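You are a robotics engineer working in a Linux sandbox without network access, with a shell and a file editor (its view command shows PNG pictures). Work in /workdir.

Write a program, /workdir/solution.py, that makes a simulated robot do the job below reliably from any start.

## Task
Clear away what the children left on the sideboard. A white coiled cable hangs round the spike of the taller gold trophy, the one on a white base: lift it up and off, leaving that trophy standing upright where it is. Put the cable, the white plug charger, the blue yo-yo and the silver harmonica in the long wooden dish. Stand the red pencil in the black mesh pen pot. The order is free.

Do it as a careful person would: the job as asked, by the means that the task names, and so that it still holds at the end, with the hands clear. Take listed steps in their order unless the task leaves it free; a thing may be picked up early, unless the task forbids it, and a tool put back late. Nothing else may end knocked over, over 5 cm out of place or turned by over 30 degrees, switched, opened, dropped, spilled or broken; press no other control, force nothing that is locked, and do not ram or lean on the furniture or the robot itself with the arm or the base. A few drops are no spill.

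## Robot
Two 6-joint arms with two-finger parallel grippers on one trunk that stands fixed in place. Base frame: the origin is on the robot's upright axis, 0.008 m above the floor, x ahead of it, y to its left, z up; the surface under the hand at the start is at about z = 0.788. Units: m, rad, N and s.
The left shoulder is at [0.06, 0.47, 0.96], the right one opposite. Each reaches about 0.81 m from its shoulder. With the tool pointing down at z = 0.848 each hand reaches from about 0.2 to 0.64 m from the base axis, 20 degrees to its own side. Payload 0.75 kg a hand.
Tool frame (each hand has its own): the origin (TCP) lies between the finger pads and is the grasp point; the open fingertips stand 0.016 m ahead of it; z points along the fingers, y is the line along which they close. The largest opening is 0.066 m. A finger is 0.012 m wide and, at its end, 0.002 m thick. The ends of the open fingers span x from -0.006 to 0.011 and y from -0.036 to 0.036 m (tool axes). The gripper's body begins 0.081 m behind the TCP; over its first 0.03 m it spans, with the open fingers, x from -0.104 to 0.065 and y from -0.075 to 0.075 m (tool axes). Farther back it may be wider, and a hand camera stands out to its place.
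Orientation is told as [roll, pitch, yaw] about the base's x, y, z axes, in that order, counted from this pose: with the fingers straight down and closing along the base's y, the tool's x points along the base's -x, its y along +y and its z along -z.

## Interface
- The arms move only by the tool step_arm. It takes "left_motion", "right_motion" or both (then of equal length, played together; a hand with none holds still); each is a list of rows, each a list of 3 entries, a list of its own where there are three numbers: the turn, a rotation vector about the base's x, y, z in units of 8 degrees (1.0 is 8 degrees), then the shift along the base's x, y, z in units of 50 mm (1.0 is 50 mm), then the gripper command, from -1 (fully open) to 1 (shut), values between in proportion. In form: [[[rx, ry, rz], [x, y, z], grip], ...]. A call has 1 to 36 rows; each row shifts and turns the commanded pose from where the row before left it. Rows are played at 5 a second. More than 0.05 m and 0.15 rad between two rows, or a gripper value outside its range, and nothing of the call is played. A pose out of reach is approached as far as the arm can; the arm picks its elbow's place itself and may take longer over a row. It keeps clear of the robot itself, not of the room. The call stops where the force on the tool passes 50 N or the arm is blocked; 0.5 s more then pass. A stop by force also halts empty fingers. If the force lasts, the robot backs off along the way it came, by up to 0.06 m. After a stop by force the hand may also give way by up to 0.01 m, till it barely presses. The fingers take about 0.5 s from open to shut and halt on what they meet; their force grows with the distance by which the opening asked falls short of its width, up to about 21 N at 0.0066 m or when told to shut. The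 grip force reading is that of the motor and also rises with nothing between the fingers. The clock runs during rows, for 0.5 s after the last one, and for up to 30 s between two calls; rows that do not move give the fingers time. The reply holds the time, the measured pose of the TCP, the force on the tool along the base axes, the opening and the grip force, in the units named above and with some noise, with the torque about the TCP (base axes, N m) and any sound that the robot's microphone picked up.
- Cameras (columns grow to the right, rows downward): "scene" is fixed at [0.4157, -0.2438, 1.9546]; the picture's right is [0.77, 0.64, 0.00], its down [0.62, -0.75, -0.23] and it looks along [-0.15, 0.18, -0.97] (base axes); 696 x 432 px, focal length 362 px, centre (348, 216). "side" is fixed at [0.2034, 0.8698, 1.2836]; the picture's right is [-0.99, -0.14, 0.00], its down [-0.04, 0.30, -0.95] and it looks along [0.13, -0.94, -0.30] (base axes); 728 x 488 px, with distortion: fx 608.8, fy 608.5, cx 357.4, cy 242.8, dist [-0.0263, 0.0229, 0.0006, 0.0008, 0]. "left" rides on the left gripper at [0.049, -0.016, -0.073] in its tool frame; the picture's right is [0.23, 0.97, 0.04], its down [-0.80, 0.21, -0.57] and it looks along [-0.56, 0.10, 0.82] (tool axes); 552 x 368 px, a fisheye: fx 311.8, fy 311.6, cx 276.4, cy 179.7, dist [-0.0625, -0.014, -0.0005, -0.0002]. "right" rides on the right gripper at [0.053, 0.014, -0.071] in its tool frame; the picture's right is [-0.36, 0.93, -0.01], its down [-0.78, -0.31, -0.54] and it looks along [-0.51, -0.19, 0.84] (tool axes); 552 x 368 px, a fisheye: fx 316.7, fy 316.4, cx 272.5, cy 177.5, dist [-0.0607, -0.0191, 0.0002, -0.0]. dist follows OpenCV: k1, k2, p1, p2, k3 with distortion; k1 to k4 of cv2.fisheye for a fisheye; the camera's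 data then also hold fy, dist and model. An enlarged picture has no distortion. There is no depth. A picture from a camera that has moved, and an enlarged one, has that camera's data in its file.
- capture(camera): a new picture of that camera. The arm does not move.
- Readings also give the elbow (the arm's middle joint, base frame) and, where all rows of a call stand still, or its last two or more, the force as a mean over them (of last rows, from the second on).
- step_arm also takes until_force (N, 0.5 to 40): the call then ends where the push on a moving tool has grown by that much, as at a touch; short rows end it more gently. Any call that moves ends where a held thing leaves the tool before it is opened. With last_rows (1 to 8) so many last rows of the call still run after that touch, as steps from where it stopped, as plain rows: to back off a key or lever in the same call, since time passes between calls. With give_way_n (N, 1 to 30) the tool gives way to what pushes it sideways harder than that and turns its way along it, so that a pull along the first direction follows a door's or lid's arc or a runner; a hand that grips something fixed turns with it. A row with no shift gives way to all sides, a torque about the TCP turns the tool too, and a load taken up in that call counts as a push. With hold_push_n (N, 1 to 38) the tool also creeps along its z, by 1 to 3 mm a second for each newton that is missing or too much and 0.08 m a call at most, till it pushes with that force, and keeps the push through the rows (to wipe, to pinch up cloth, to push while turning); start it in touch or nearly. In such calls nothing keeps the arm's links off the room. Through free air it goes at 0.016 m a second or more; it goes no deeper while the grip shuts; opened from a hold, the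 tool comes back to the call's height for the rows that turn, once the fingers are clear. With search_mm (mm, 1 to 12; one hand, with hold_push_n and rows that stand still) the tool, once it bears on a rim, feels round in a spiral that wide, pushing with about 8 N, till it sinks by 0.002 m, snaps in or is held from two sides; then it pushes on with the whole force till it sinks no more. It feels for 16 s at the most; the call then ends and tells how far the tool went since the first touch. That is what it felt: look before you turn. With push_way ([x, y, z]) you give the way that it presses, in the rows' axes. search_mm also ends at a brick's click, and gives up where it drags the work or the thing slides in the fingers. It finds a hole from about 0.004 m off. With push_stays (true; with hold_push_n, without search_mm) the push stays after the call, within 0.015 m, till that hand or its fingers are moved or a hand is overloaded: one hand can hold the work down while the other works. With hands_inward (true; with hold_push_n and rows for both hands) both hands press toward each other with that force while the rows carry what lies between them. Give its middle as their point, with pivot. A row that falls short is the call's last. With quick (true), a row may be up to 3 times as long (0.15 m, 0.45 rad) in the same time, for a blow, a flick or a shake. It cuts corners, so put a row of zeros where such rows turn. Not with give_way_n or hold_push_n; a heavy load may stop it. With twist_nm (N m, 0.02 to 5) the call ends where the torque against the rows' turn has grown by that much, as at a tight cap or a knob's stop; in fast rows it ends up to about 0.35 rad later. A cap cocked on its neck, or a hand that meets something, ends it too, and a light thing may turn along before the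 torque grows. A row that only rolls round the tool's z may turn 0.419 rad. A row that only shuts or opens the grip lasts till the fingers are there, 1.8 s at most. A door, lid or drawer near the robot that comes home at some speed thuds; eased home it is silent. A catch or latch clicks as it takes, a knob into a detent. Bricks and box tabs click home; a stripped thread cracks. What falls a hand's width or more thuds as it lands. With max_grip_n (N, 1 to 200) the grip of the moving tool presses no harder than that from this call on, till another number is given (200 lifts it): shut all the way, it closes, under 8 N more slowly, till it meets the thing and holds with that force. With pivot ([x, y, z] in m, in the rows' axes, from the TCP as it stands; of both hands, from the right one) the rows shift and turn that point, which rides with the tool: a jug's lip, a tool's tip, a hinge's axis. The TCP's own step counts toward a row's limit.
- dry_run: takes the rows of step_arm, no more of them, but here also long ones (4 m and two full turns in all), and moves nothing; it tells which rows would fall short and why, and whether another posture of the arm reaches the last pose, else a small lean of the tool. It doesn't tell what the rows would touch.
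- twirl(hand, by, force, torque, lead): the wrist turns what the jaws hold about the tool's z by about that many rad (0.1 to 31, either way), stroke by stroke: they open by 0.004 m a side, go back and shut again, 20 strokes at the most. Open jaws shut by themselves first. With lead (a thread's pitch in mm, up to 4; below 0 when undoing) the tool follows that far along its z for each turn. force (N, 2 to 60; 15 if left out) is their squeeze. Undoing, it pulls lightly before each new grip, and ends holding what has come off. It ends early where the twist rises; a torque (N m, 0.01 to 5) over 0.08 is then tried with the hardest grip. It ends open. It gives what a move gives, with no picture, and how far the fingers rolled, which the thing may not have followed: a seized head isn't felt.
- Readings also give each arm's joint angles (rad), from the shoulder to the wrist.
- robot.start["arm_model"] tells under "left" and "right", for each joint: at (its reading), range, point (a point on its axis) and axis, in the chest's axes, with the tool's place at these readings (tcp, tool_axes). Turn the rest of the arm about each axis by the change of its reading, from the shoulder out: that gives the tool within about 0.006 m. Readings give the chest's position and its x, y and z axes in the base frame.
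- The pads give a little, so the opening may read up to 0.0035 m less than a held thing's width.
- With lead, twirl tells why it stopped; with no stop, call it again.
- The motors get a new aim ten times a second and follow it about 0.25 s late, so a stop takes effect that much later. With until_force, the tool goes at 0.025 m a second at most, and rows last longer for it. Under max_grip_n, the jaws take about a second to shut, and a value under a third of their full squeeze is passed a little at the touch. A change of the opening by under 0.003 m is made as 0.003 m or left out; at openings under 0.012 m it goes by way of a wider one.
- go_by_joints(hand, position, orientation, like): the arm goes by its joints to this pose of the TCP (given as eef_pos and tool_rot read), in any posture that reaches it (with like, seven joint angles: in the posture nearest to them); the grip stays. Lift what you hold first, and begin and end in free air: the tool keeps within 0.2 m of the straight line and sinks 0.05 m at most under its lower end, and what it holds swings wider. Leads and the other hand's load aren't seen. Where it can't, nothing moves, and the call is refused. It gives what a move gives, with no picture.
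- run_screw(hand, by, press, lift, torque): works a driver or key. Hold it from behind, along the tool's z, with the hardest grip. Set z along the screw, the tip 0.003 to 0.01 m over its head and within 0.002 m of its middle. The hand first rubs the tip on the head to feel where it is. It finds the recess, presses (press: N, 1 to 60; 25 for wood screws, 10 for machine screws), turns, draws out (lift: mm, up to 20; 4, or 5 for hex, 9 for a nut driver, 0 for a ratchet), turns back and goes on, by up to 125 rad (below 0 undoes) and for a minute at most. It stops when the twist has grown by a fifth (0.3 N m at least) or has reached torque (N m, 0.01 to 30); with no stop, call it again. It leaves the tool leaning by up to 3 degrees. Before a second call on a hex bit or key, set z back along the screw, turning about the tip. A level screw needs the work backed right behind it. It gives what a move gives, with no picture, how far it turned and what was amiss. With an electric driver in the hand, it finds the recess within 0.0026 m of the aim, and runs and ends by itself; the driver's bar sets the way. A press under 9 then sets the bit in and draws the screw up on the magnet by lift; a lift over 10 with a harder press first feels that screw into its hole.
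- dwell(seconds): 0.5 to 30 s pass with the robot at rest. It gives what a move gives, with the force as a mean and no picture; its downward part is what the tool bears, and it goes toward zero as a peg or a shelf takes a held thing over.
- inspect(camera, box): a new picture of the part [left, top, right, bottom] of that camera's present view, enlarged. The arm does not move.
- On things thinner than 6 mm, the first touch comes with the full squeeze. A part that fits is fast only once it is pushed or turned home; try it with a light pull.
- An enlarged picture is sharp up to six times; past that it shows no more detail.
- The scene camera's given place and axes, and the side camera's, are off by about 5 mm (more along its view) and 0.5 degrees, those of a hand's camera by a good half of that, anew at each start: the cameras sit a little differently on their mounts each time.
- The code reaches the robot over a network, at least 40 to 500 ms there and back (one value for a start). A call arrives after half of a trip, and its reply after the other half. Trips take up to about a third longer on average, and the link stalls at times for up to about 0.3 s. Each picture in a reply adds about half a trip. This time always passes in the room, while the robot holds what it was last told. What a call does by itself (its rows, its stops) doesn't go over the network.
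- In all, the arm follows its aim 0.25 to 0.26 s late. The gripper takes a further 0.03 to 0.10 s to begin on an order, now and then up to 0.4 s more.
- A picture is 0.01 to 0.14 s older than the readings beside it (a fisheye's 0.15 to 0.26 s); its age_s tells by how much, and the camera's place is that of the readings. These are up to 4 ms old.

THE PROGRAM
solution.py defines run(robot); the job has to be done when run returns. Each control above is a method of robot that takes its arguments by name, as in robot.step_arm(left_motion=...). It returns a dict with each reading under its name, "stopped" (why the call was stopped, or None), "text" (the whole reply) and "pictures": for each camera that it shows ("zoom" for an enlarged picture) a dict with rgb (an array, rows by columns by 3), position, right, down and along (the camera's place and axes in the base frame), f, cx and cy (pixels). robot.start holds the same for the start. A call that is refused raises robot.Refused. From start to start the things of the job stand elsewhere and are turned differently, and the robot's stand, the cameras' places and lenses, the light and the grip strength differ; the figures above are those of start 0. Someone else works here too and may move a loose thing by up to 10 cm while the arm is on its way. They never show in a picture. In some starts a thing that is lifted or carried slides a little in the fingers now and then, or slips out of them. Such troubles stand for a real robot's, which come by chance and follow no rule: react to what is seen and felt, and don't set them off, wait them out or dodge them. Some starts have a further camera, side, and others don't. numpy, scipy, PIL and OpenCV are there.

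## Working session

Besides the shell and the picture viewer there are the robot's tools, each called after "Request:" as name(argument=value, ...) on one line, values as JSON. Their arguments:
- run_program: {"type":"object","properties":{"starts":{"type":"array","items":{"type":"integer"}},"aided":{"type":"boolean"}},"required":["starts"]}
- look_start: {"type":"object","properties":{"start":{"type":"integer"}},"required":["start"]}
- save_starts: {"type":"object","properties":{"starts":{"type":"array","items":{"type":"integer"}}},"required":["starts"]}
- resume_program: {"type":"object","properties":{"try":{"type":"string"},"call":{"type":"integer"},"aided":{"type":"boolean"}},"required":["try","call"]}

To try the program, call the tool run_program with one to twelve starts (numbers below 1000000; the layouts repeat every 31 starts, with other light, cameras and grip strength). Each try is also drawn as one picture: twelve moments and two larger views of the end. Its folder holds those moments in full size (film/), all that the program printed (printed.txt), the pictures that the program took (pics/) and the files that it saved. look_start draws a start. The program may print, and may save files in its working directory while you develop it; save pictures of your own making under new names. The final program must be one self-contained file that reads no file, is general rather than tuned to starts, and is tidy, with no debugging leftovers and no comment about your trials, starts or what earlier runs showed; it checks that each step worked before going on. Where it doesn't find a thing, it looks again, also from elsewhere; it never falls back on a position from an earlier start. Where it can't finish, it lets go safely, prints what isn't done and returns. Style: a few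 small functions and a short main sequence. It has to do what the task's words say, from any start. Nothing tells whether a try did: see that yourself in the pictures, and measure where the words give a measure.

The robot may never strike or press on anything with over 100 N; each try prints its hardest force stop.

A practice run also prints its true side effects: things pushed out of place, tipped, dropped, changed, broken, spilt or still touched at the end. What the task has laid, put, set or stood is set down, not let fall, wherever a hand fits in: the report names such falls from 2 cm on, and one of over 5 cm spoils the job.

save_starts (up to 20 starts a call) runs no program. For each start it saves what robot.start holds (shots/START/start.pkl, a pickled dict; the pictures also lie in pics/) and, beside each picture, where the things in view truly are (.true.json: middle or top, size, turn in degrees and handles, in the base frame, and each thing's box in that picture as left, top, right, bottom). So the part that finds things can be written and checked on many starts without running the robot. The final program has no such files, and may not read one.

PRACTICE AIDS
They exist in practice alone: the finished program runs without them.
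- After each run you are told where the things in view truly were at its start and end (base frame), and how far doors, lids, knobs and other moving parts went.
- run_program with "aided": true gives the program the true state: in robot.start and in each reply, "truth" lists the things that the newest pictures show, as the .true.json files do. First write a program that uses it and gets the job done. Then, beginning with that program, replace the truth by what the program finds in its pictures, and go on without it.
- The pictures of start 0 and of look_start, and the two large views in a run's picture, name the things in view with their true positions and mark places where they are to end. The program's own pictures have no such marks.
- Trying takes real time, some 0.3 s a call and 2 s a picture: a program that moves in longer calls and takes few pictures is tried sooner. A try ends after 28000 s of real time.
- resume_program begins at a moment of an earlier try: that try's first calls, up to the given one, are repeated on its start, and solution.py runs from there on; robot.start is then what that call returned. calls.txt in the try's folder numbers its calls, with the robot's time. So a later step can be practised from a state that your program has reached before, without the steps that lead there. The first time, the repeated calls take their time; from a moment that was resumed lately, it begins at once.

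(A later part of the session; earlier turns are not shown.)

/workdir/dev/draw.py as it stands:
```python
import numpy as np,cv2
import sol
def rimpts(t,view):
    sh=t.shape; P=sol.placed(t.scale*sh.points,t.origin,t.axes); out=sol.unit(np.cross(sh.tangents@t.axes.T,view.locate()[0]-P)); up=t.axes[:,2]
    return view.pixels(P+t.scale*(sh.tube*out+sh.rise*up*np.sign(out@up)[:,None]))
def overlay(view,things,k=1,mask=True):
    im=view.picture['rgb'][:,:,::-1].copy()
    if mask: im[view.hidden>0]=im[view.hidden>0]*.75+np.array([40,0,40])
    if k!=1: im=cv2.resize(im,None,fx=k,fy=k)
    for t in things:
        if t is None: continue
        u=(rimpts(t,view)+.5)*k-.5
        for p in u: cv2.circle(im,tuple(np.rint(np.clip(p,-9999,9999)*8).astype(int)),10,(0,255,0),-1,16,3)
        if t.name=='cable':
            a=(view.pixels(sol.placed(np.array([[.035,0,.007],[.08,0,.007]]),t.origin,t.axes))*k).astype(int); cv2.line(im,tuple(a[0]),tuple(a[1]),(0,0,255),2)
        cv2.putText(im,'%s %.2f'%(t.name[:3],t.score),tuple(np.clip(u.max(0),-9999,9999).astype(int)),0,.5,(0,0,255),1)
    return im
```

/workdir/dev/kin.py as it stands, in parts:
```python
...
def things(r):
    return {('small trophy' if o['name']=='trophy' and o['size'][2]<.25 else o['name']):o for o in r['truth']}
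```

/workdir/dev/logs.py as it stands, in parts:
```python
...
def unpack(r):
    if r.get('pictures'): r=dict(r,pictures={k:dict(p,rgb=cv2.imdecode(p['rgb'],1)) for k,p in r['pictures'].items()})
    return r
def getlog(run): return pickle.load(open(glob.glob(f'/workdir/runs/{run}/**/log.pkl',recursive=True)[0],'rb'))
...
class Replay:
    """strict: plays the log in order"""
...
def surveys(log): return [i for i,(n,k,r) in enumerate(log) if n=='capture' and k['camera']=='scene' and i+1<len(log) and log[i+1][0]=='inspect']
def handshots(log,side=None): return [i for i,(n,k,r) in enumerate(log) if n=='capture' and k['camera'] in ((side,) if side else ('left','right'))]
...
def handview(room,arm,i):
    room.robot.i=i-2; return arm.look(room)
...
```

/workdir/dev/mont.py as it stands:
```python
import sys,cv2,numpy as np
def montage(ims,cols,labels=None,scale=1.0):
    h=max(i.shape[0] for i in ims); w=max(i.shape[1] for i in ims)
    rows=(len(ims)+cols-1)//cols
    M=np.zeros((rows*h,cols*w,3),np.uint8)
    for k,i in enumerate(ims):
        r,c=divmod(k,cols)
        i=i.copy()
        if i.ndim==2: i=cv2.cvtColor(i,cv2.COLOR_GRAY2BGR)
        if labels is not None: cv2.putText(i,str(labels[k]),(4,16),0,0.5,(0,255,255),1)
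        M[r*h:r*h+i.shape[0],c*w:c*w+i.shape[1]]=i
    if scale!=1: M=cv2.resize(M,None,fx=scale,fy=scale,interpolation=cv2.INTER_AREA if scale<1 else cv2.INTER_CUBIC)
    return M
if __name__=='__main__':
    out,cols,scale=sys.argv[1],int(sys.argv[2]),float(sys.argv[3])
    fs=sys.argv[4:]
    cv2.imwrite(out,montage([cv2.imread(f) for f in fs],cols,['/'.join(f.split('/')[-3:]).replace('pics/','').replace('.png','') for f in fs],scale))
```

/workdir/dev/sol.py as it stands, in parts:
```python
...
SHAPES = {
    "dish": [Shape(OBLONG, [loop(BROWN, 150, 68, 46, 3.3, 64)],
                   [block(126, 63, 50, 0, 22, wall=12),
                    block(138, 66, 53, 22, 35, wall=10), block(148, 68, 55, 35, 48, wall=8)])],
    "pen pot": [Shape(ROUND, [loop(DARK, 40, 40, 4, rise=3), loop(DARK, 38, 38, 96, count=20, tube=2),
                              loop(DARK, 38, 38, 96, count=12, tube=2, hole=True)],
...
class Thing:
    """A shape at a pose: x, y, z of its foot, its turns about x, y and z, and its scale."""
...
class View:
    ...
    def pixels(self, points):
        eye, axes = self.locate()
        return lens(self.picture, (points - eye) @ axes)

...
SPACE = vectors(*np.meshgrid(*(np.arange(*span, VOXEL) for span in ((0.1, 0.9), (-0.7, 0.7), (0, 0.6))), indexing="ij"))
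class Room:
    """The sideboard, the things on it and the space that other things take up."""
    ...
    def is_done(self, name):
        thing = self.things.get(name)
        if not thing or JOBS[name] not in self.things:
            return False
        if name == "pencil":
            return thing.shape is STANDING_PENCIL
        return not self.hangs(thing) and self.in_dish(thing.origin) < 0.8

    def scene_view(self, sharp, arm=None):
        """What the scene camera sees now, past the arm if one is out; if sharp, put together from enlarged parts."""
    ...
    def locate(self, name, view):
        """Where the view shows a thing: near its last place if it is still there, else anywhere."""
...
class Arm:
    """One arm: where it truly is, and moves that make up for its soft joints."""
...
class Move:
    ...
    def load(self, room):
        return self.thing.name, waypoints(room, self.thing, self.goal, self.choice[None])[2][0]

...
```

```bash
cd /workdir/dev; cat >> logs.py <<'EOF'
from scipy import ndimage
def snaps(run): return pickle.load(open(f'/workdir/runs/{run}/snap.pkl','rb'))
def thing(t): return sol.Thing(t[0],sol.STANDING_PENCIL if t[1]<0 else sol.SHAPES[t[0]][t[1]],t[2].copy(),t[3])
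def sceneview(room,i,arm=None):
    log=room.robot.log; j=i+1
    while j<len(log) and log[j][0]=='inspect': j+=1
    parts=[unpack(log[k][2])['pictures']['zoom'] for k in range(i+1,j)]
    op=sol.overhead_picture; sol.overhead_picture=lambda w,p,t:op(w,parts,t)
    room.robot.i=i-1; v=room.scene_view(False,arm); sol.overhead_picture=op; return v
def restore(log,sn,view=True):
    rb=Replay(log); room=sol.Room(rb); arms=[sol.Arm(rb,'left'),sol.Arm(rb,'right')]
    room.errors=sn['errors']; room.edge=sn['edge']; room.things={t[0]:thing(t) for t in sn['things']}; room.may_hang,room.studied=sn['flags']
    for a,e in zip(arms,sn['arms']): a.errors=e
    c=np.unpackbits(sn['clutter'])[:sol.SPACE[...,0].size].reshape(sol.SPACE.shape[:3]); room.clutter=sol.VOXEL*(ndimage.distance_transform_edt(c==0)-.5)
    if view: room.view=sceneview(room,[i for i in surveys(log) if i<=sn['n']][-1])
    return room,arms
def crop(view,things,X,half,size=360,mask=True):
    c=view.pixels(np.array(X)); d=np.linalg.norm(view.locate()[0]-X); h=half*view.picture['f']/d; k=size/2/h
    im=overlay(view,things,k,mask); return cv2.getRectSubPix(im,(size,size),tuple(map(float,c*k)))
def runs(pre): return sorted((p.split('/')[-2] for p in glob.glob(f'/workdir/runs/{pre}*/snap.pkl')),key=lambda r:(r[:3],int(r.split('start')[1])))
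EOF
cat > vcable.py <<'EOF'
from logs import *
ims=[];lab=[]
for run in [r for p in sys.argv[1:] for r in runs(p)]:
    log=getlog(run); SN=snaps(run); mv=[k for k,s in enumerate(SN) if s['tag']=='move' and s['move'][1][0]=='cable']
    if not mv: continue
    k=mv[0]; room,arms=restore(log,SN[k]); th=[room.things['cable'],room.things['trophy']]
    H=[i for i in handshots(log,'left') if i>SN[1]['n']][:3]+[[i for i in handshots(log) if i>SN[k]['n']][0]]
    for v in [room.view]+[handview(room,arms[log[i][1]['camera']=='right'],i) for i in H]: ims.append(crop(v,th,th[0].origin,.1,330)); lab.append(run[4:])
cv2.imwrite('../view/m1.png',montage(ims,5,lab))
EOF
python vcable.py 008
```

```text
(no output)
```

View /workdir/view/m1.png

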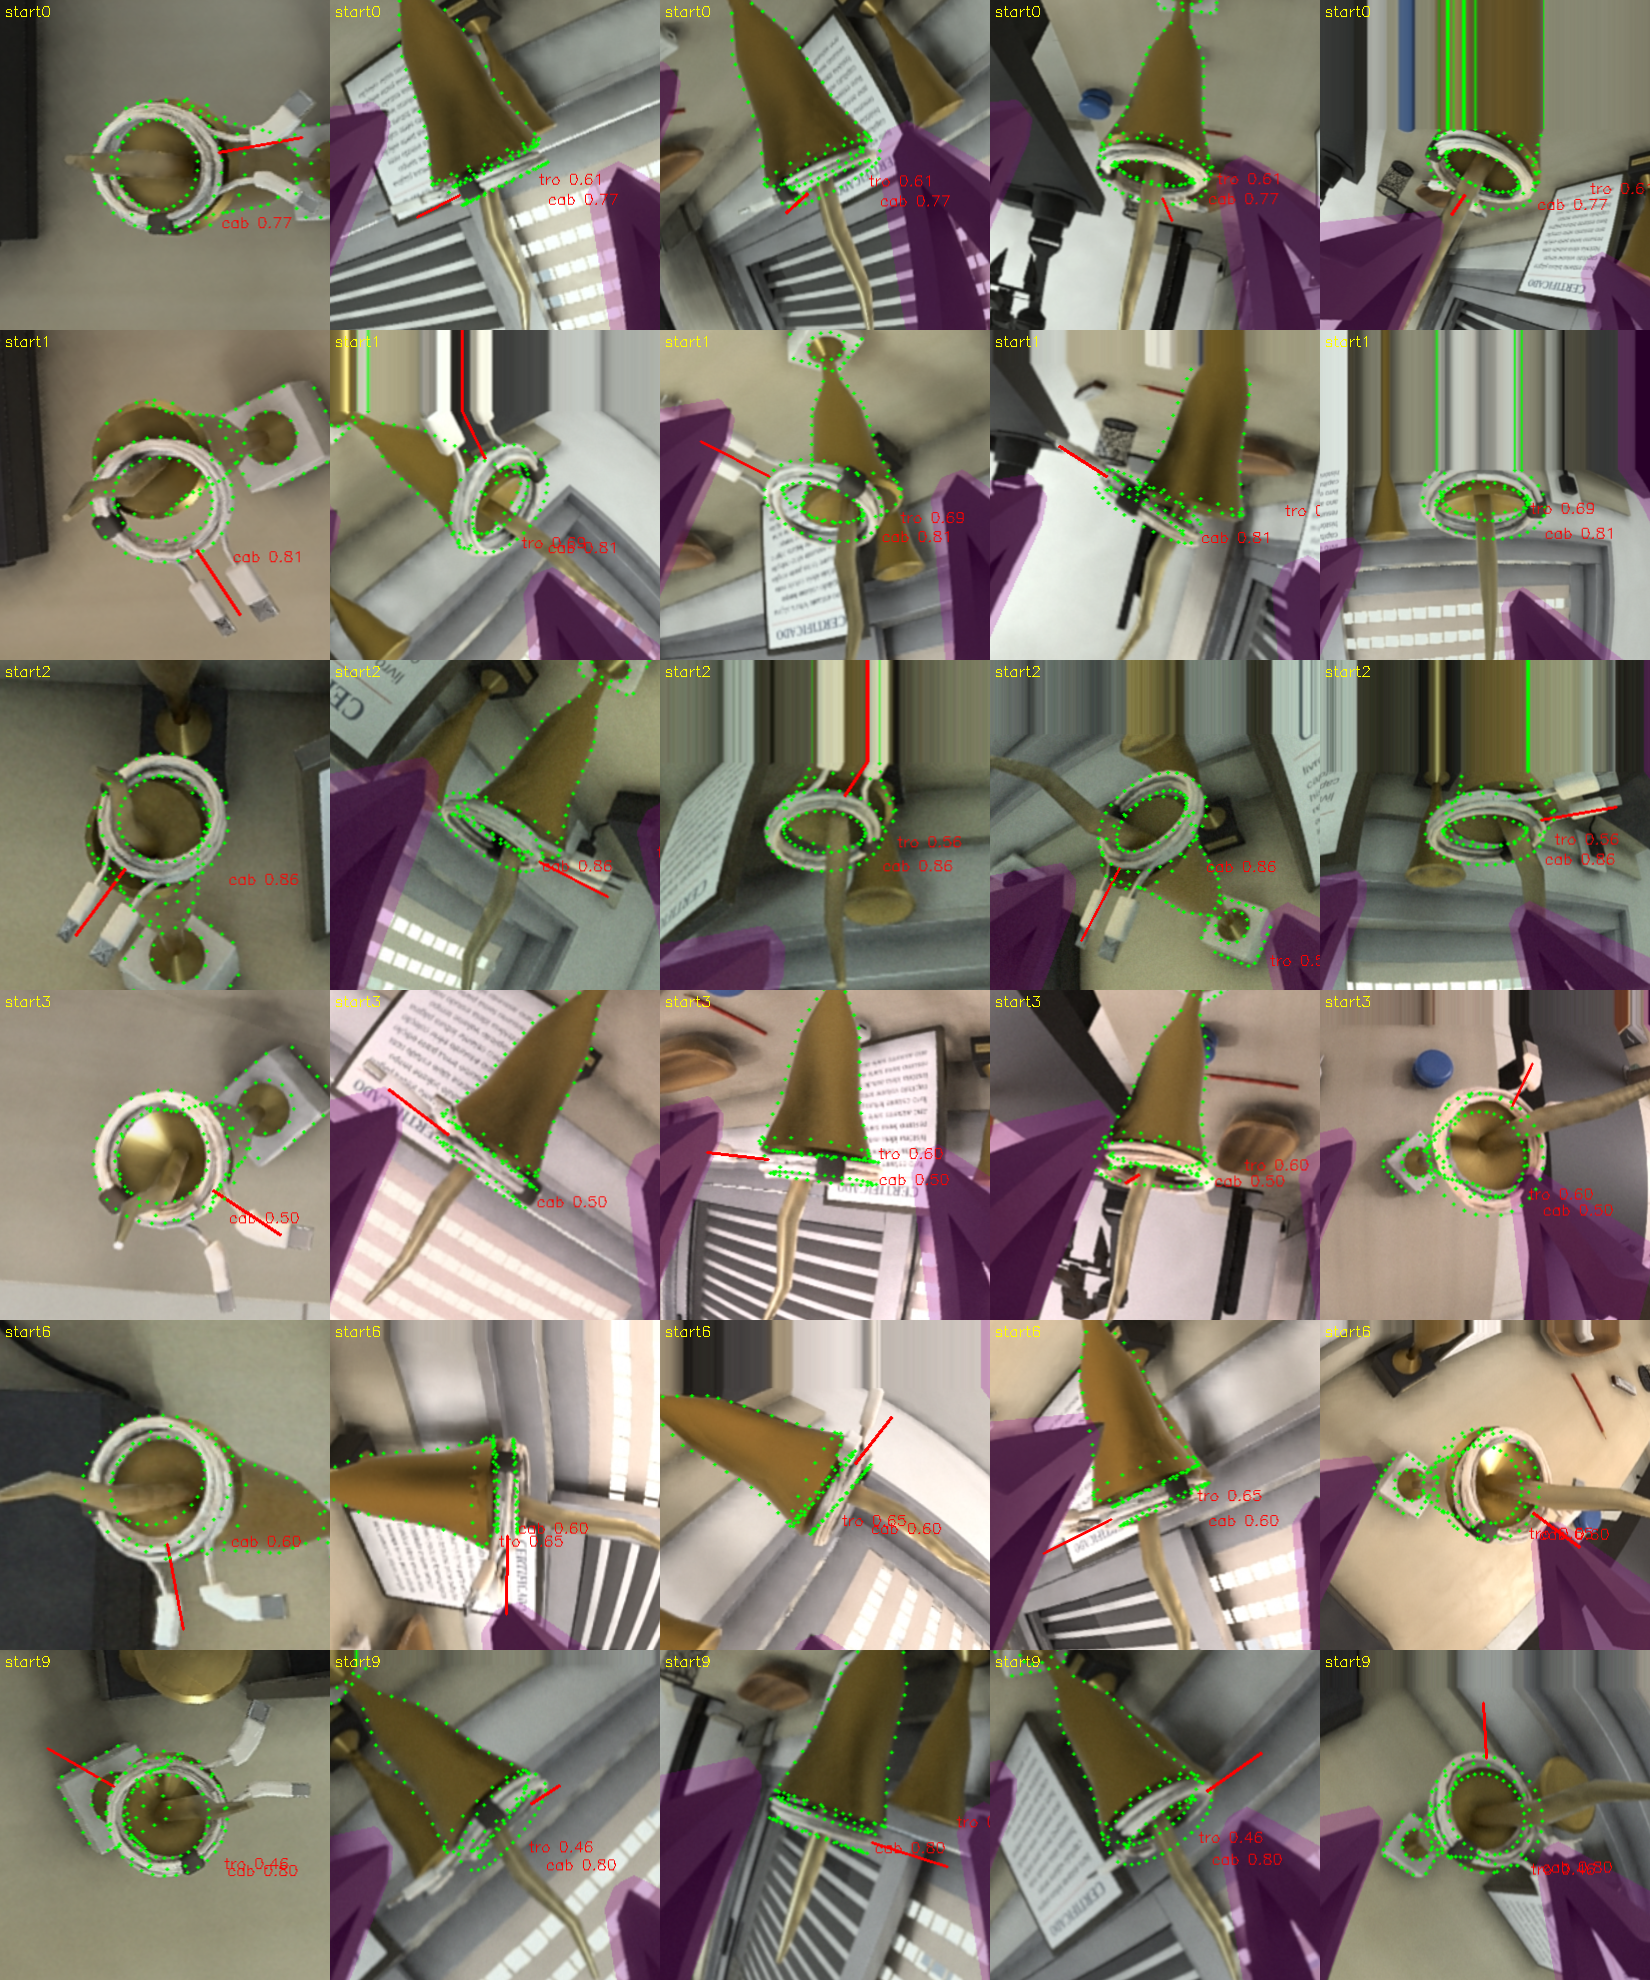

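```bash
cd /workdir/dev; cat > vdish.py <<'EOF'
from logs import *
ims=[];lab=[]
for run in [r for p in sys.argv[1:] for r in runs(p)]:
    log=getlog(run); SN=snaps(run); row=[]
    for k,s in enumerate(SN[:-1]):
        if s['tag']=='end':
            mv=[x for x in SN[:k] if x['tag']=='move'][-1]['move']; room,arms=restore(log,s,False)
            if mv[2]=='dish' and room.is_done(mv[1][0]):
                exp=room.things[mv[1][0]]; room2,_=restore(log,SN[k+1]); got=room2.things.get(exp.name)
                exp.score=got.score if got and room2.is_done(exp.name) else 0
                row.append(crop(room2.view,[exp,room.things['dish']],room.things['dish'].origin,.17,400)[80:320])
    row=(row+[np.zeros((240,400,3),np.uint8)]*4)[:4]; ims+=row; lab+=[run[4:]]*4
cv2.imwrite('../view/m1.png',montage(ims,4,lab))
EOF
cat > timeline.py <<'EOF'
from logs import *
for run in runs(sys.argv[1]):
    log=getlog(run); last={}; line=run
    for i,(n,k,r) in enumerate(log):
        for o in r.get('truth') or []:
            nm='small trophy' if o['name']=='trophy' and o['size'][2]<.25 else o['name']
            if not any(a in nm for a in sys.argv[2:]): continue
            c=np.array(o['centre'])
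            if nm not in last: last[nm]=c
            if np.linalg.norm(c-last[nm])>.0045: line+=' | %d %s %s'%(i,nm[-5:],np.rint((c-last[nm])*1e3).astype(int)); last[nm]=c
    print(line)
EOF
python vdish.py 008; python timeline.py 008_start6 cable;  python timeline.py 008 dish; python timeline.py 008_start0 yo-yo charger
```

```text
008_start6 | 16 cable [-5  0  0] | 121 cable [-5 -2  0] | 198 cable [-4 -2 -1] | 231 cable [-5 -1 -2] | 249 cable [-8 -2 -7]
008_start0
008_start1 | 240  dish [-3  6  0] | 242  dish [-3  9  0]
008_start2 | 143  dish [7 2 0]
008_start3 | 125  dish [5 5 0]
008_start6 | 228  dish [-4 -4  0]
008_start9
008_start0 | 70 yo-yo [ 21 -61   0] | 71 yo-yo [ 2 -7  0] | 91 arger [ -8 -10   1] | 92 arger [ 8 10 -1] | 238 arger [ -9 -16   3] | 239 arger [ 9 20 63] | 240 arger [  88 -309   21] | 244 arger [ -5  -5 -23] | 245 arger [16  4 36] | 246 arger [ -26 -137  -26] | 250 arger [ -2  -2 -12] | 251 arger [ -2   1 -15] | 252 arger [ -3   1 -16] | 253 arger [  2   0 -16]
```

View /workdir/view/m1.png

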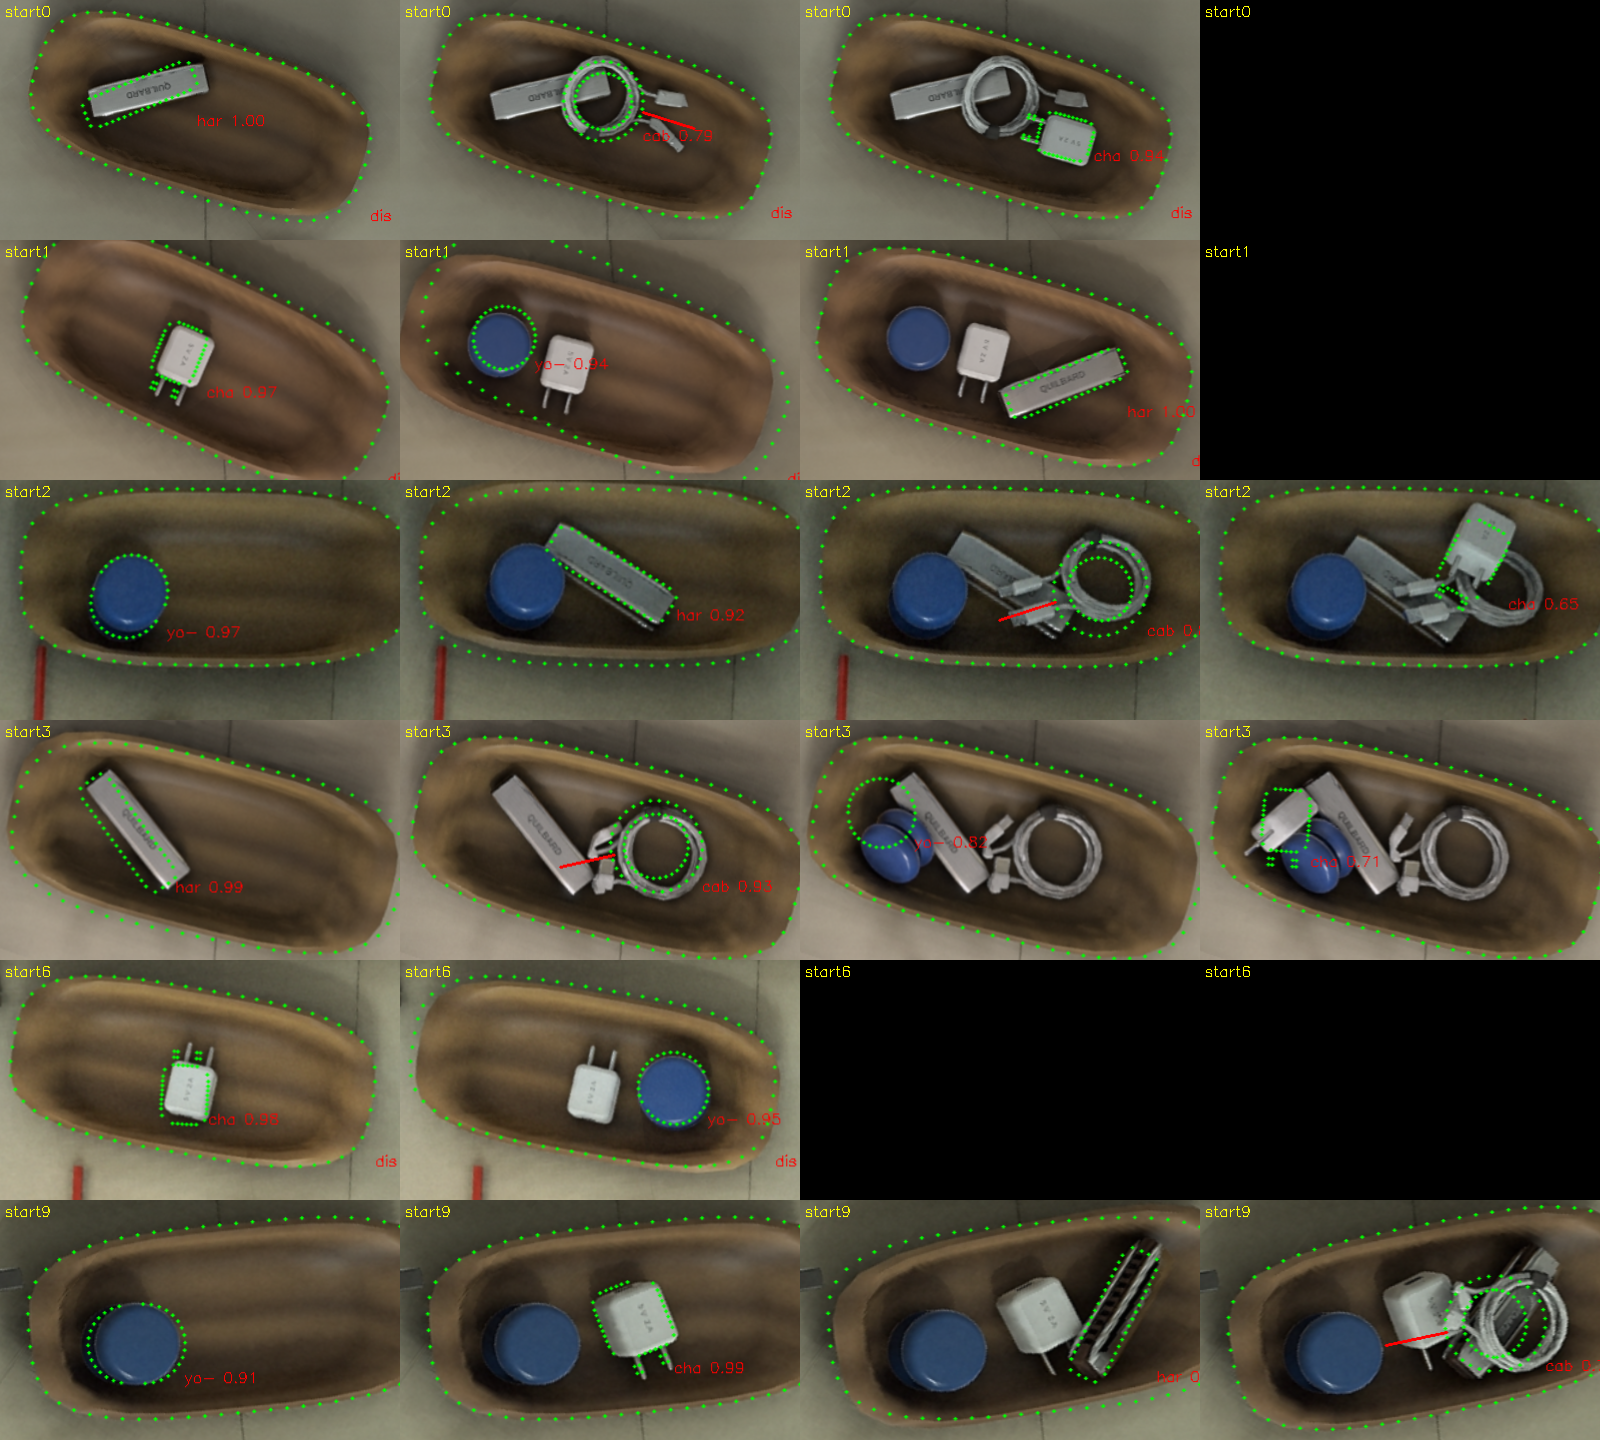

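```bash
cd /workdir && wc -l src/*.py && cat src/a_head.py src/b_shapes.py src/c_vision.py
```

```text
   67 src/a_head.py
  130 src/b_shapes.py
  186 src/c_vision.py
  204 src/d_room.py
  238 src/e_arm.py
  122 src/f_calib.py
  161 src/g_plan.py
  112 src/h_main.py
   82 src/z_dev.py
 1302 total
"""Clear the sideboard: cable, charger, yo-yo and harmonica into the dish, pencil into the pen pot.

The things are found by fitting their outlines to the pictures. The arms are calibrated against
them with the hand cameras. Then one thing at a time is planned, moved and looked for again.
Lengths are in metres and angles in radians, unless they are marked as millimetres.
"""
from copy import copy
from dataclasses import dataclass, replace

import cv2
import numpy as np
from scipy import ndimage
from scipy.optimize import least_squares
from scipy.sparse.csgraph import dijkstra
from scipy.spatial.transform import Rotation

MM = 0.001
UP = np.array([0.0, 0.0, 1.0])
RANDOM = np.random.default_rng(0)


# ---------------------------------------------------------------- Geometry and search

def turn(axes, *angles):
    """Rotation matrices for successive turns about the named axes."""
    result = np.eye(3)
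    for axis, angle in zip(axes, angles):
        i, j = {"x": (1, 2), "y": (2, 0), "z": (0, 1)}[axis]
        step = np.tile(np.eye(3), np.shape(angle) + (1, 1))
        step[..., i, i] = step[..., j, j] = np.cos(angle)
        step[..., j, i], step[..., i, j] = np.sin(angle), -np.sin(angle)
        result = result @ step
    return result


def length(vectors):
    return np.sqrt(np.einsum("...i,...i", vectors, vectors))


def unit(vectors):
    return vectors / (length(vectors)[..., None] + 1e-12)


def vectors(*parts):
    return np.stack(np.broadcast_arrays(*parts), axis=-1)


def placed(points, origin, axes):
    """Points given in a frame, or in each of many frames, as seen from outside it."""
    return np.expand_dims(origin, -2) + points @ np.swapaxes(axes, -1, -2)


def excess(value, limit=0.0):
    return np.maximum(value - limit, 0.0)


def search(cost, seeds, spread, rounds=12, keep=8, brood=16):
    """Breed rows of parameters towards the least cost. Returns the best row and its cost."""
    for step in np.geomspace(1, 0.04, rounds):
        best = seeds[np.argsort(cost(seeds))[:keep]]
        young = np.repeat(best, keep * brood // len(best), axis=0)
        change = RANDOM.normal(size=young.shape) * (RANDOM.random(young.shape) < 0.6)
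        seeds = np.vstack([best, young + change * spread * step])
    costs = cost(seeds)
    return seeds[costs.argmin()], costs.min()


# ---------------------------------------------------------------- What the things look like (mm)

WHITE, BLUE, BROWN, RED, DARK = range(5)


def loop(tint, half_x, half_y, z, power=2, count=32, tube=0, rise=0, hole=False):
    """Edges round a superellipse. Each row: point, tangent, tube radius, half height, tint."""
    angle = np.linspace(0, 2 * np.pi, 721)
    circle = vectors(np.cos(angle), np.sin(angle))
    curve = np.sign(circle) * np.abs(circle) ** (2 / power) * [half_x, half_y]
    run = np.r_[0, np.cumsum(length(np.diff(curve, axis=0)))]
    stops = (np.arange(count) + 0.5) * run[-1] / count
    x, y = (np.interp(stops, run, part) for part in curve.T)
    dx, dy = (np.interp(stops, run, part) * (-1 if hole else 1) for part in unit(np.gradient(curve, axis=0)).T)
    return vectors(x, y, z, dx, dy, 0, tube, rise, tint)


def rod(tint, start, end, radii, count):
    """Edges along both sides of a rod or cone."""
    points = np.linspace(start, end, count).T
    radius = np.linspace(*radii, count)
    return np.vstack([vectors(*points, *(side * np.subtract(end, start)), radius, 0, tint) for side in (1, -1)])


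def block(half_x, half_y, corner, bottom, top, x=0, wall=np.inf):
    """An upright solid with rounded corners, hollow if it has a wall."""
    return np.array([x, half_x, half_y, corner, bottom, top, wall]) * MM


def disc(radius, bottom, top, wall=np.inf):
    return block(radius, radius, radius, bottom, top, wall=wall)


ROUND = np.zeros((1, 3))
OBLONG = vectors(0, 0, np.radians(np.arange(0, 180, 10)))
TILTED = np.array([[0, 0, 0], [0.7, 0, 0], [0, 0.7, 0], [0.5, 0.5, 0], [0.5, -0.5, 0]])


class Shape:
    """A thing's edges, for finding it, and its solid blocks, for keeping clear of it."""

    def __init__(self, attitudes, edges, blocks, size_range=0.09):
        self.attitudes, self.blocks, self.size_range = attitudes, blocks, size_range
        edges = np.vstack(edges)
        self.points, self.tangents = edges[:, :3] * MM, edges[:, 3:6]
        self.tube, self.rise, self.tints = edges[:, 6:7] * MM, edges[:, 7:8] * MM, edges[:, 8]
        self.width, self.height = min(2 * blocks[0][2], blocks[0][6]), blocks[0][5]


# The first shape of each thing is the usual one; a second one is the thing lying on its side.
SHAPES = {
    "dish": [Shape(OBLONG, [loop(BROWN, 150, 68, 46, 3.3, 64)],
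                   [block(126, 63, 50, 0, 22, wall=12),
                    block(138, 66, 53, 22, 35, wall=10), block(148, 68, 55, 35, 48, wall=8)])],
    "pen pot": [Shape(ROUND, [loop(DARK, 40, 40, 4, rise=3), loop(DARK, 38, 38, 96, count=20, tube=2),
                              loop(DARK, 38, 38, 96, count=12, tube=2, hole=True)],
                      [disc(41, 0, 99, wall=5)], 0.04)],
    "cable": [Shape(TILTED, [loop(WHITE, 30, 30, 7, tube=5, rise=1.5),
                             loop(WHITE, 30, 30, 7, tube=5, rise=1.5, hole=True)],
                    [disc(35, 1, 13, wall=10), block(23, 26, 12, 2, 12, x=58)])],
    "trophy": [Shape(ROUND, [loop(BROWN, 34, 34, 212, count=20), loop(BROWN, 18, 18, 38, count=12),
                             loop(WHITE, 28, 28, 18, 12, 24, rise=18),
                             rod(BROWN, (0, 0, 90), (0, 0, 122), (8, 20), 4),
                             rod(BROWN, (0, 0, 130), (0, 0, 178), (21, 25), 6),
                             rod(BROWN, (0, 0, 185), (0, 0, 208), (26.5, 33), 4)],
                     [block(29, 29, 3, 0, 38), disc(14, 38, 110), disc(26, 110, 185), disc(35, 185, 206),
                      disc(8, 206, 238), disc(13, 238, 300), disc(15, 300, 334)], 0.06)],
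    "yo-yo": [Shape(ROUND, [loop(BLUE, 21, 21, 18, tube=6, rise=10)], [disc(27.5, 0, 36)]),
              Shape(OBLONG, [loop(BLUE, 21.5, 12, 27, 5, tube=6, rise=12)], [block(27.5, 18, 6, 0, 55)])],
    "pencil": [Shape(OBLONG, [rod(RED, (-61, 0, 3.5), (61, 0, 3.5), (3.6, 3.6), 18),
                              [[65, 0, 3.5, 0, 1, 0, 0, 0, RED], [-65, 0, 3.5, 0, -1, 0, 0, 0, RED]] * 3,
                              rod(BROWN, (68, 0, 3.5), (76, 0, 3.5), (3, 1.5), 4)],
                     [block(75, 3.6, 1, 0, 7, x=8)], 0.02)],
    "harmonica": [Shape(OBLONG, [loop(WHITE, 47, 10, 18, 14, 40, tube=3)], [block(51, 14, 2, 0, 21.5)]),
                  Shape(OBLONG, [loop(WHITE, 48, 8, 14, 14, 40, tube=3, rise=10)], [block(51, 11, 2, 0, 28)])],
    "charger": [Shape(OBLONG, [loop(WHITE, 19, 13.5, 12, 9, tube=4.5, rise=7),
                               rod(WHITE, (31, 9.5, 12), (36, 9.5, 12), (1.5, 1.5), 2),
                               rod(WHITE, (31, -9.5, 12), (36, -9.5, 12), (1.5, 1.5), 2)],
                      [block(24, 18, 5, 0, 24), block(8, 11, 1, 10, 14, x=31)]),
                Shape(OBLONG, [loop(WHITE, 19, 7.5, 18, 9, tube=4.5, rise=13),
                               rod(WHITE, (31, 0, 27), (36, 0, 27), (1.5, 1.5), 3)],
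                      [block(24, 12, 5, 0, 36), block(8, 2, 1, 7, 29, x=31)])],
}


@dataclass
class Thing:
    """A shape at a pose: x, y, z of its foot, its turns about x, y and z, and its scale."""
    name: str
    shape: Shape
    pose: np.ndarray
    score: float = 0.0

    @property
    def origin(self):
        return self.pose[:3]

    @property
    def axes(self):
        return turn("xyz", *self.pose[3:6])

    @property
    def scale(self):
        return self.pose[6]

    def turned(self, angle):
        return replace(self, pose=self.pose + [0, 0, 0, 0, 0, angle, 0])

    def hulls(self):
        """Points round the bottom and top of each block, in the thing's own axes."""
        for x, half_x, half_y, corner, bottom, top, _ in self.shape.blocks:
            rim = loop(0, half_x, half_y, 0, 2 * min(half_x, half_y) / corner, 16)[:, :3]
            yield np.vstack([rim + [x, 0, bottom], rim + [x, 0, top]]) * self.scale

    def distance(self, points):
        """How far the points are outside the thing."""
        x, y, z = np.moveaxis((points - self.origin) @ self.axes / self.scale, -1, 0)
        nearest = np.inf
        for middle, half_x, half_y, corner, bottom, top, wall in self.shape.blocks:
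            dx, dy = abs(x - middle) - half_x + corner, abs(y) - half_y + corner
            side = beyond(dx, dy) - corner
            nearest = np.minimum(nearest, beyond(np.maximum(side, -side - wall), np.maximum(z - top, bottom - z)))
        return nearest * self.scale


def beyond(first, second):
    """The signed distance from a corner, given the distances beyond its two sides."""
    return np.sqrt(excess(first) ** 2 + excess(second) ** 2) + np.minimum(np.maximum(first, second), 0)


# ---------------------------------------------------------------- Finding things in pictures

UNSEEN, SEEN = 0.3, 0.52  # an outline's score where it is hidden, and the least that counts as found
CELL = 2.5 * MM
AREA = vectors(*np.meshgrid(np.arange(0.17, 0.85, CELL), np.arange(-0.65, 0.65, CELL), indexing="ij"), 0)


class View:
    """A picture, split into tints. `locate` gives the camera's place and axes as now calibrated."""

    def __init__(self, picture, locate, blind, table_points):
        self.picture, self.locate, self.blind, self.hidden = picture, locate, blind, blind.copy()
        red, green, blue = np.log(cv2.GaussianBlur(np.float32(picture["rgb"]), (0, 0), 0.7) + 6).transpose(2, 0, 1)
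        colours = np.dstack([blue - red, red - green, (red + green + blue) / 3])
        cool, ruddy, light = (colours - self.table_colour(colours, table_points)).transpose(2, 0, 1).copy()
        pale = np.minimum(cool / 0.1 + excess(light) / 0.25, 2.5)
        white = np.clip(np.minimum(pale, excess(np.minimum(5 * (light + 1), 10 * (0.75 - cool)))), -1.5, None)
        self.tints = np.stack([white, excess(cool) / 0.5, -cool / 0.25, ruddy / 0.5, -light / 0.45])
        light = cv2.medianBlur(light, 5)
        edges = cv2.GaussianBlur(light, (0, 0), 2.5) - cv2.GaussianBlur(light, (0, 0), 1.2) > 0.04
        self.busy = grow(edges, 4) | grow((abs(cv2.medianBlur(cool, 5)) > 0.13) | (light < -1.05), 1)

    def table_colour(self, colours, table_points):
        """The colour that the bare table has, or would have, at each pixel."""
        small = colours[4::8, 4::8]
        on_table = np.zeros(small.shape[:2] + (1,), np.float32)
        columns, rows = self.pixels(table_points[self.look_up(self.hidden, table_points) == 0]).astype(int).T // 8
        on_table[np.minimum(rows, len(small) - 1), np.minimum(columns, small.shape[1] - 1)] = 1
        colour = np.median(small[on_table[..., 0] >= on_table.max()], axis=0)
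        for _ in range(6):
            weight = on_table * np.exp(-length((small - colour) / [0.08, 0.06, 0.35])[..., None] ** 2)
            total = cv2.GaussianBlur(np.dstack([small * weight, weight]), (0, 0), 6)
            colour = (total[..., :3] + 0.002 * colour) / (total[..., 3:] + 0.002)
        return cv2.resize(np.float32(colour), colours.shape[1::-1])

    def pixels(self, points):
        eye, axes = self.locate()
        return lens(self.picture, (points - eye) @ axes)

    def look_up(self, mask, points):
        """The mask's value where the points are seen; 1 outside the picture."""
        return ndimage.map_coordinates(mask, np.moveaxis(self.pixels(points), -1, 0)[::-1], order=0, cval=1)

    def tint(self, points, which):
        """The tint seen at the points; NaN where they are hidden or outside the picture."""
        column, row = np.moveaxis(self.pixels(points), -1, 0)
        value = ndimage.map_coordinates(self.tints, np.broadcast_arrays(which, row, column), order=1)
        return np.where(ndimage.map_coordinates(self.hidden, [row, column], order=0, cval=1), np.nan, value)

    def uncovered(self):
        """The view without the parts hidden that things found in it cover."""
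        view = copy(self)
        view.hidden = self.blind
        return view

    def cover(self, thing):
        """The mask of the picture that a thing covers."""
        return paint(self.hidden.shape, [self.pixels(placed(hull, thing.origin, thing.axes)) for hull in thing.hulls()])


def lens(picture, points):
    """Pixels of points that are given in the camera's axes."""
    depth = np.maximum(points[..., 2:], MM)
    flat = points[..., :2] / depth
    if picture.get("model") == "fisheye":
        angle = np.arctan(length(flat))
        flat = unit(flat) * (angle * np.polyval([*picture["dist"][::-1], 1], angle ** 2))[..., None]
    return flat * [picture["f"], picture.get("fy", picture["f"])] + [picture["cx"], picture["cy"]]


def camera_frame(picture):
    return np.array(picture["position"]), np.column_stack([picture[axis] for axis in ("right", "down", "along")])


def paint(size, patches):
    mask = np.zeros(size, np.uint8)
    for pixels in patches:
        cv2.fillConvexPoly(mask, cv2.convexHull(np.rint(pixels).astype(np.int32)), 1)
    return mask


def grow(mask, pixels):
    return cv2.dilate(np.uint8(mask), cv2.getStructuringElement(cv2.MORPH_ELLIPSE, (2 * pixels + 1,) * 2))


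def silhouette(shape, poses, view):
    """For each pose, points on the shape's outline as the view sees it, and the way outward there."""
    axes, scale = turn("xyz", *poses[:, 3:6].T), poses[:, 6, None, None]
    points = placed(scale * shape.points, poses[:, :3], axes)
    out = unit(np.cross(placed(shape.tangents, np.zeros(3), axes), view.locate()[0] - points))
    up = axes[:, None, :, 2]
    return points + scale * (shape.tube * out + shape.rise * up * np.sign((out * up).sum(-1, keepdims=True))), out


def contrast(shape, poses, view, gap):
    """For each pose, how much of the shape's outline shows a step in its tint (-1 to 1)."""
    rim, out = silhouette(shape, poses, view)
    inside, outside = view.tint(np.stack([rim - gap * out, rim + gap * out]), shape.tints)
    return np.nan_to_num(np.tanh(inside - outside), nan=UNSEEN).mean(axis=1)


def merit(thing, view):
    """A match's score; less for a pale thing that is dark in parts or runs on into something larger."""
    if thing.name not in ("harmonica", "charger"):
        return thing.score
    rim, out = silhouette(thing.shape, thing.pose[None], view)
    dark = np.nan_to_num(view.tint(rim - 5 * MM * out, DARK) - 0.6).clip(0, 1)
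    return thing.score - 0.4 * dark.mean() - 0.4 * (view.tint(rim + 10 * MM * out, WHITE) > 0.6).mean()


def fit(thing, views, shift=4 * MM, lift=0.0, tilt=0.0, yaw=0.1, scale=0.03, tries=300):
    """The thing, moved by about the given amounts to where its outline fits the views best."""
    def cost(poses, gap):
        misshapen = excess(abs(poses[:, 6] - 1), thing.shape.size_range) + excess(length(poses[:, 3:5]), 0.75)
        return 10 * misshapen - sum(contrast(thing.shape, poses, view, gap) for view in views) / len(views)

    spread = np.array([shift, shift, lift, tilt, tilt, yaw * (thing.name != "cable"), scale])
    seeds = np.vstack([thing.pose, thing.pose + spread * RANDOM.normal(size=(tries, 7))])
    spread = np.minimum(spread, [4 * MM, 4 * MM, 4 * MM, 0.15, 0.15, 0.1, 0.03])
    rough, _ = search(lambda poses: cost(poses, 3.5 * MM), seeds, spread, rounds=6)
    pose, _ = search(lambda poses: cost(poses, 1.2 * MM), rough[None], spread / 2, rounds=9)
    score = max(contrast(thing.shape, pose[None], view, 2.2 * MM)[0] for view in views)
    return replace(thing, pose=pose, score=score)


def likely_poses(shape, view, z, allowed):
    """The few places in the allowed part of AREA where the view's edges look most like the shape."""
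    main = (shape.tints == shape.tints[0]) & (shape.points[:, 2] == shape.points[0, 2])
    left, top, width, height = cv2.boundingRect(cv2.dilate(np.uint8(allowed), np.ones((61, 61))))
    part = np.s_[top:top + height + 2, left:left + width + 2]
    area, allowed, count = AREA[part], allowed[part], 6 if allowed.mean() > 0.03 else 2
    tint = view.tint(area + UP * (z + shape.points[0, 2]), shape.tints[0]).astype(np.float32)
    slopes = np.nan_to_num([cv2.Sobel(tint, -1, i, 1 - i, ksize=5) / 48 for i in (0, 1)])
    slopes /= np.sqrt(1 + (slopes ** 2).sum(axis=0))
    scores = []
    for attitude in shape.attitudes:
        axes = turn("xyz", *attitude)
        out = unit(np.cross(shape.tangents[main] @ axes.T, UP))
        cells = np.rint((shape.points[main] * [1, 1, 0] @ axes.T + shape.tube[main] * out) / CELL).astype(int)[:, :2]
        reach = abs(cells).max()
        kernel = np.zeros((2 * reach + 1, 2 * reach + 1, 3), np.float32)
        np.add.at(kernel, tuple((cells + reach).T), -out)
        scores.append(sum(cv2.filter2D(slopes[i], -1, kernel[..., i]) for i in (0, 1)))
    best = np.max(scores, axis=0) * allowed
    peaks = np.argwhere((best == ndimage.maximum_filter(best, 9)) & (best > 0))
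    for i, j in sorted(peaks, key=lambda cell: -best[tuple(cell)])[:count]:
        yield np.r_[area[i, j, :2], z, shape.attitudes[np.argmax([score[i, j] for score in scores])], 1]


def find(name, view, z, allowed, **freedom):
    """The best match for a thing with its foot at height z, or None."""
    best, least = None, SEEN
    for shape in SHAPES[name]:
        matches = [fit(Thing(name, shape, pose), [view], **freedom) for pose in likely_poses(shape, view, z, allowed)]
        if name in ("pencil", "charger"):
            matches += [fit(match.turned(angle), [view], yaw=0.03)
                        for match in matches for angle in (0, np.pi) if match.score > least - 0.1]
        for match in matches:
            if merit(match, view) > least:
                best, least = match, merit(match, view)
        least += 0.12 if best else 0.05
    return best


def aim_plugs(cable, views):
    """The cable, turned so that its plugs lie where all views show white beside the coil."""
    angles, radii, heights = np.meshgrid(np.radians(np.arange(0, 360, 4)), np.arange(44, 68, 3), [7, 0, -7, -14])
    points = placed(cable.scale * MM * vectors(radii * np.cos(angles), radii * np.sin(angles), heights), cable.origin, cable.axes)
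    white = np.nan_to_num([view.tint(points, WHITE) - view.tint(points, DARK) for view in views], nan=1).clip(0.2, 3)
    share = np.exp(np.log(white).mean(axis=0)).max(axis=2).mean(axis=0)
    return cable.turned(angles[0, ndimage.gaussian_filter1d(share ** 2, 6, mode="wrap").argmax(), 0])


def overhead_picture(whole, parts, table):
    """The scene camera's pictures, joined into one that looks straight down at 1 mm a pixel."""
    eye = np.array(whole["position"])
    joined = dict(position=eye, right=[0, -1, 0], down=[-1, 0, 0], along=-UP, rgb=np.zeros((850, 1500, 3), np.uint8),
                  f=(eye[2] - table) / MM, cx=(0.75 - eye[1]) / MM, cy=(0.95 - eye[0]) / MM)
    corners = vectors([0.3, 0.3, 0.6, 0.6], [-0.3, 0.3, 0.3, -0.3], table) - eye
    for picture in [whole, *parts]:
        pixels = [np.float32(lens(each, corners @ camera_frame(each)[1])) for each in (picture, joined)]
        cv2.warpPerspective(np.maximum(picture["rgb"], 1), cv2.getPerspectiveTransform(*pixels), (1500, 850),
                            joined["rgb"], borderMode=cv2.BORDER_TRANSPARENT)
    return joined
```

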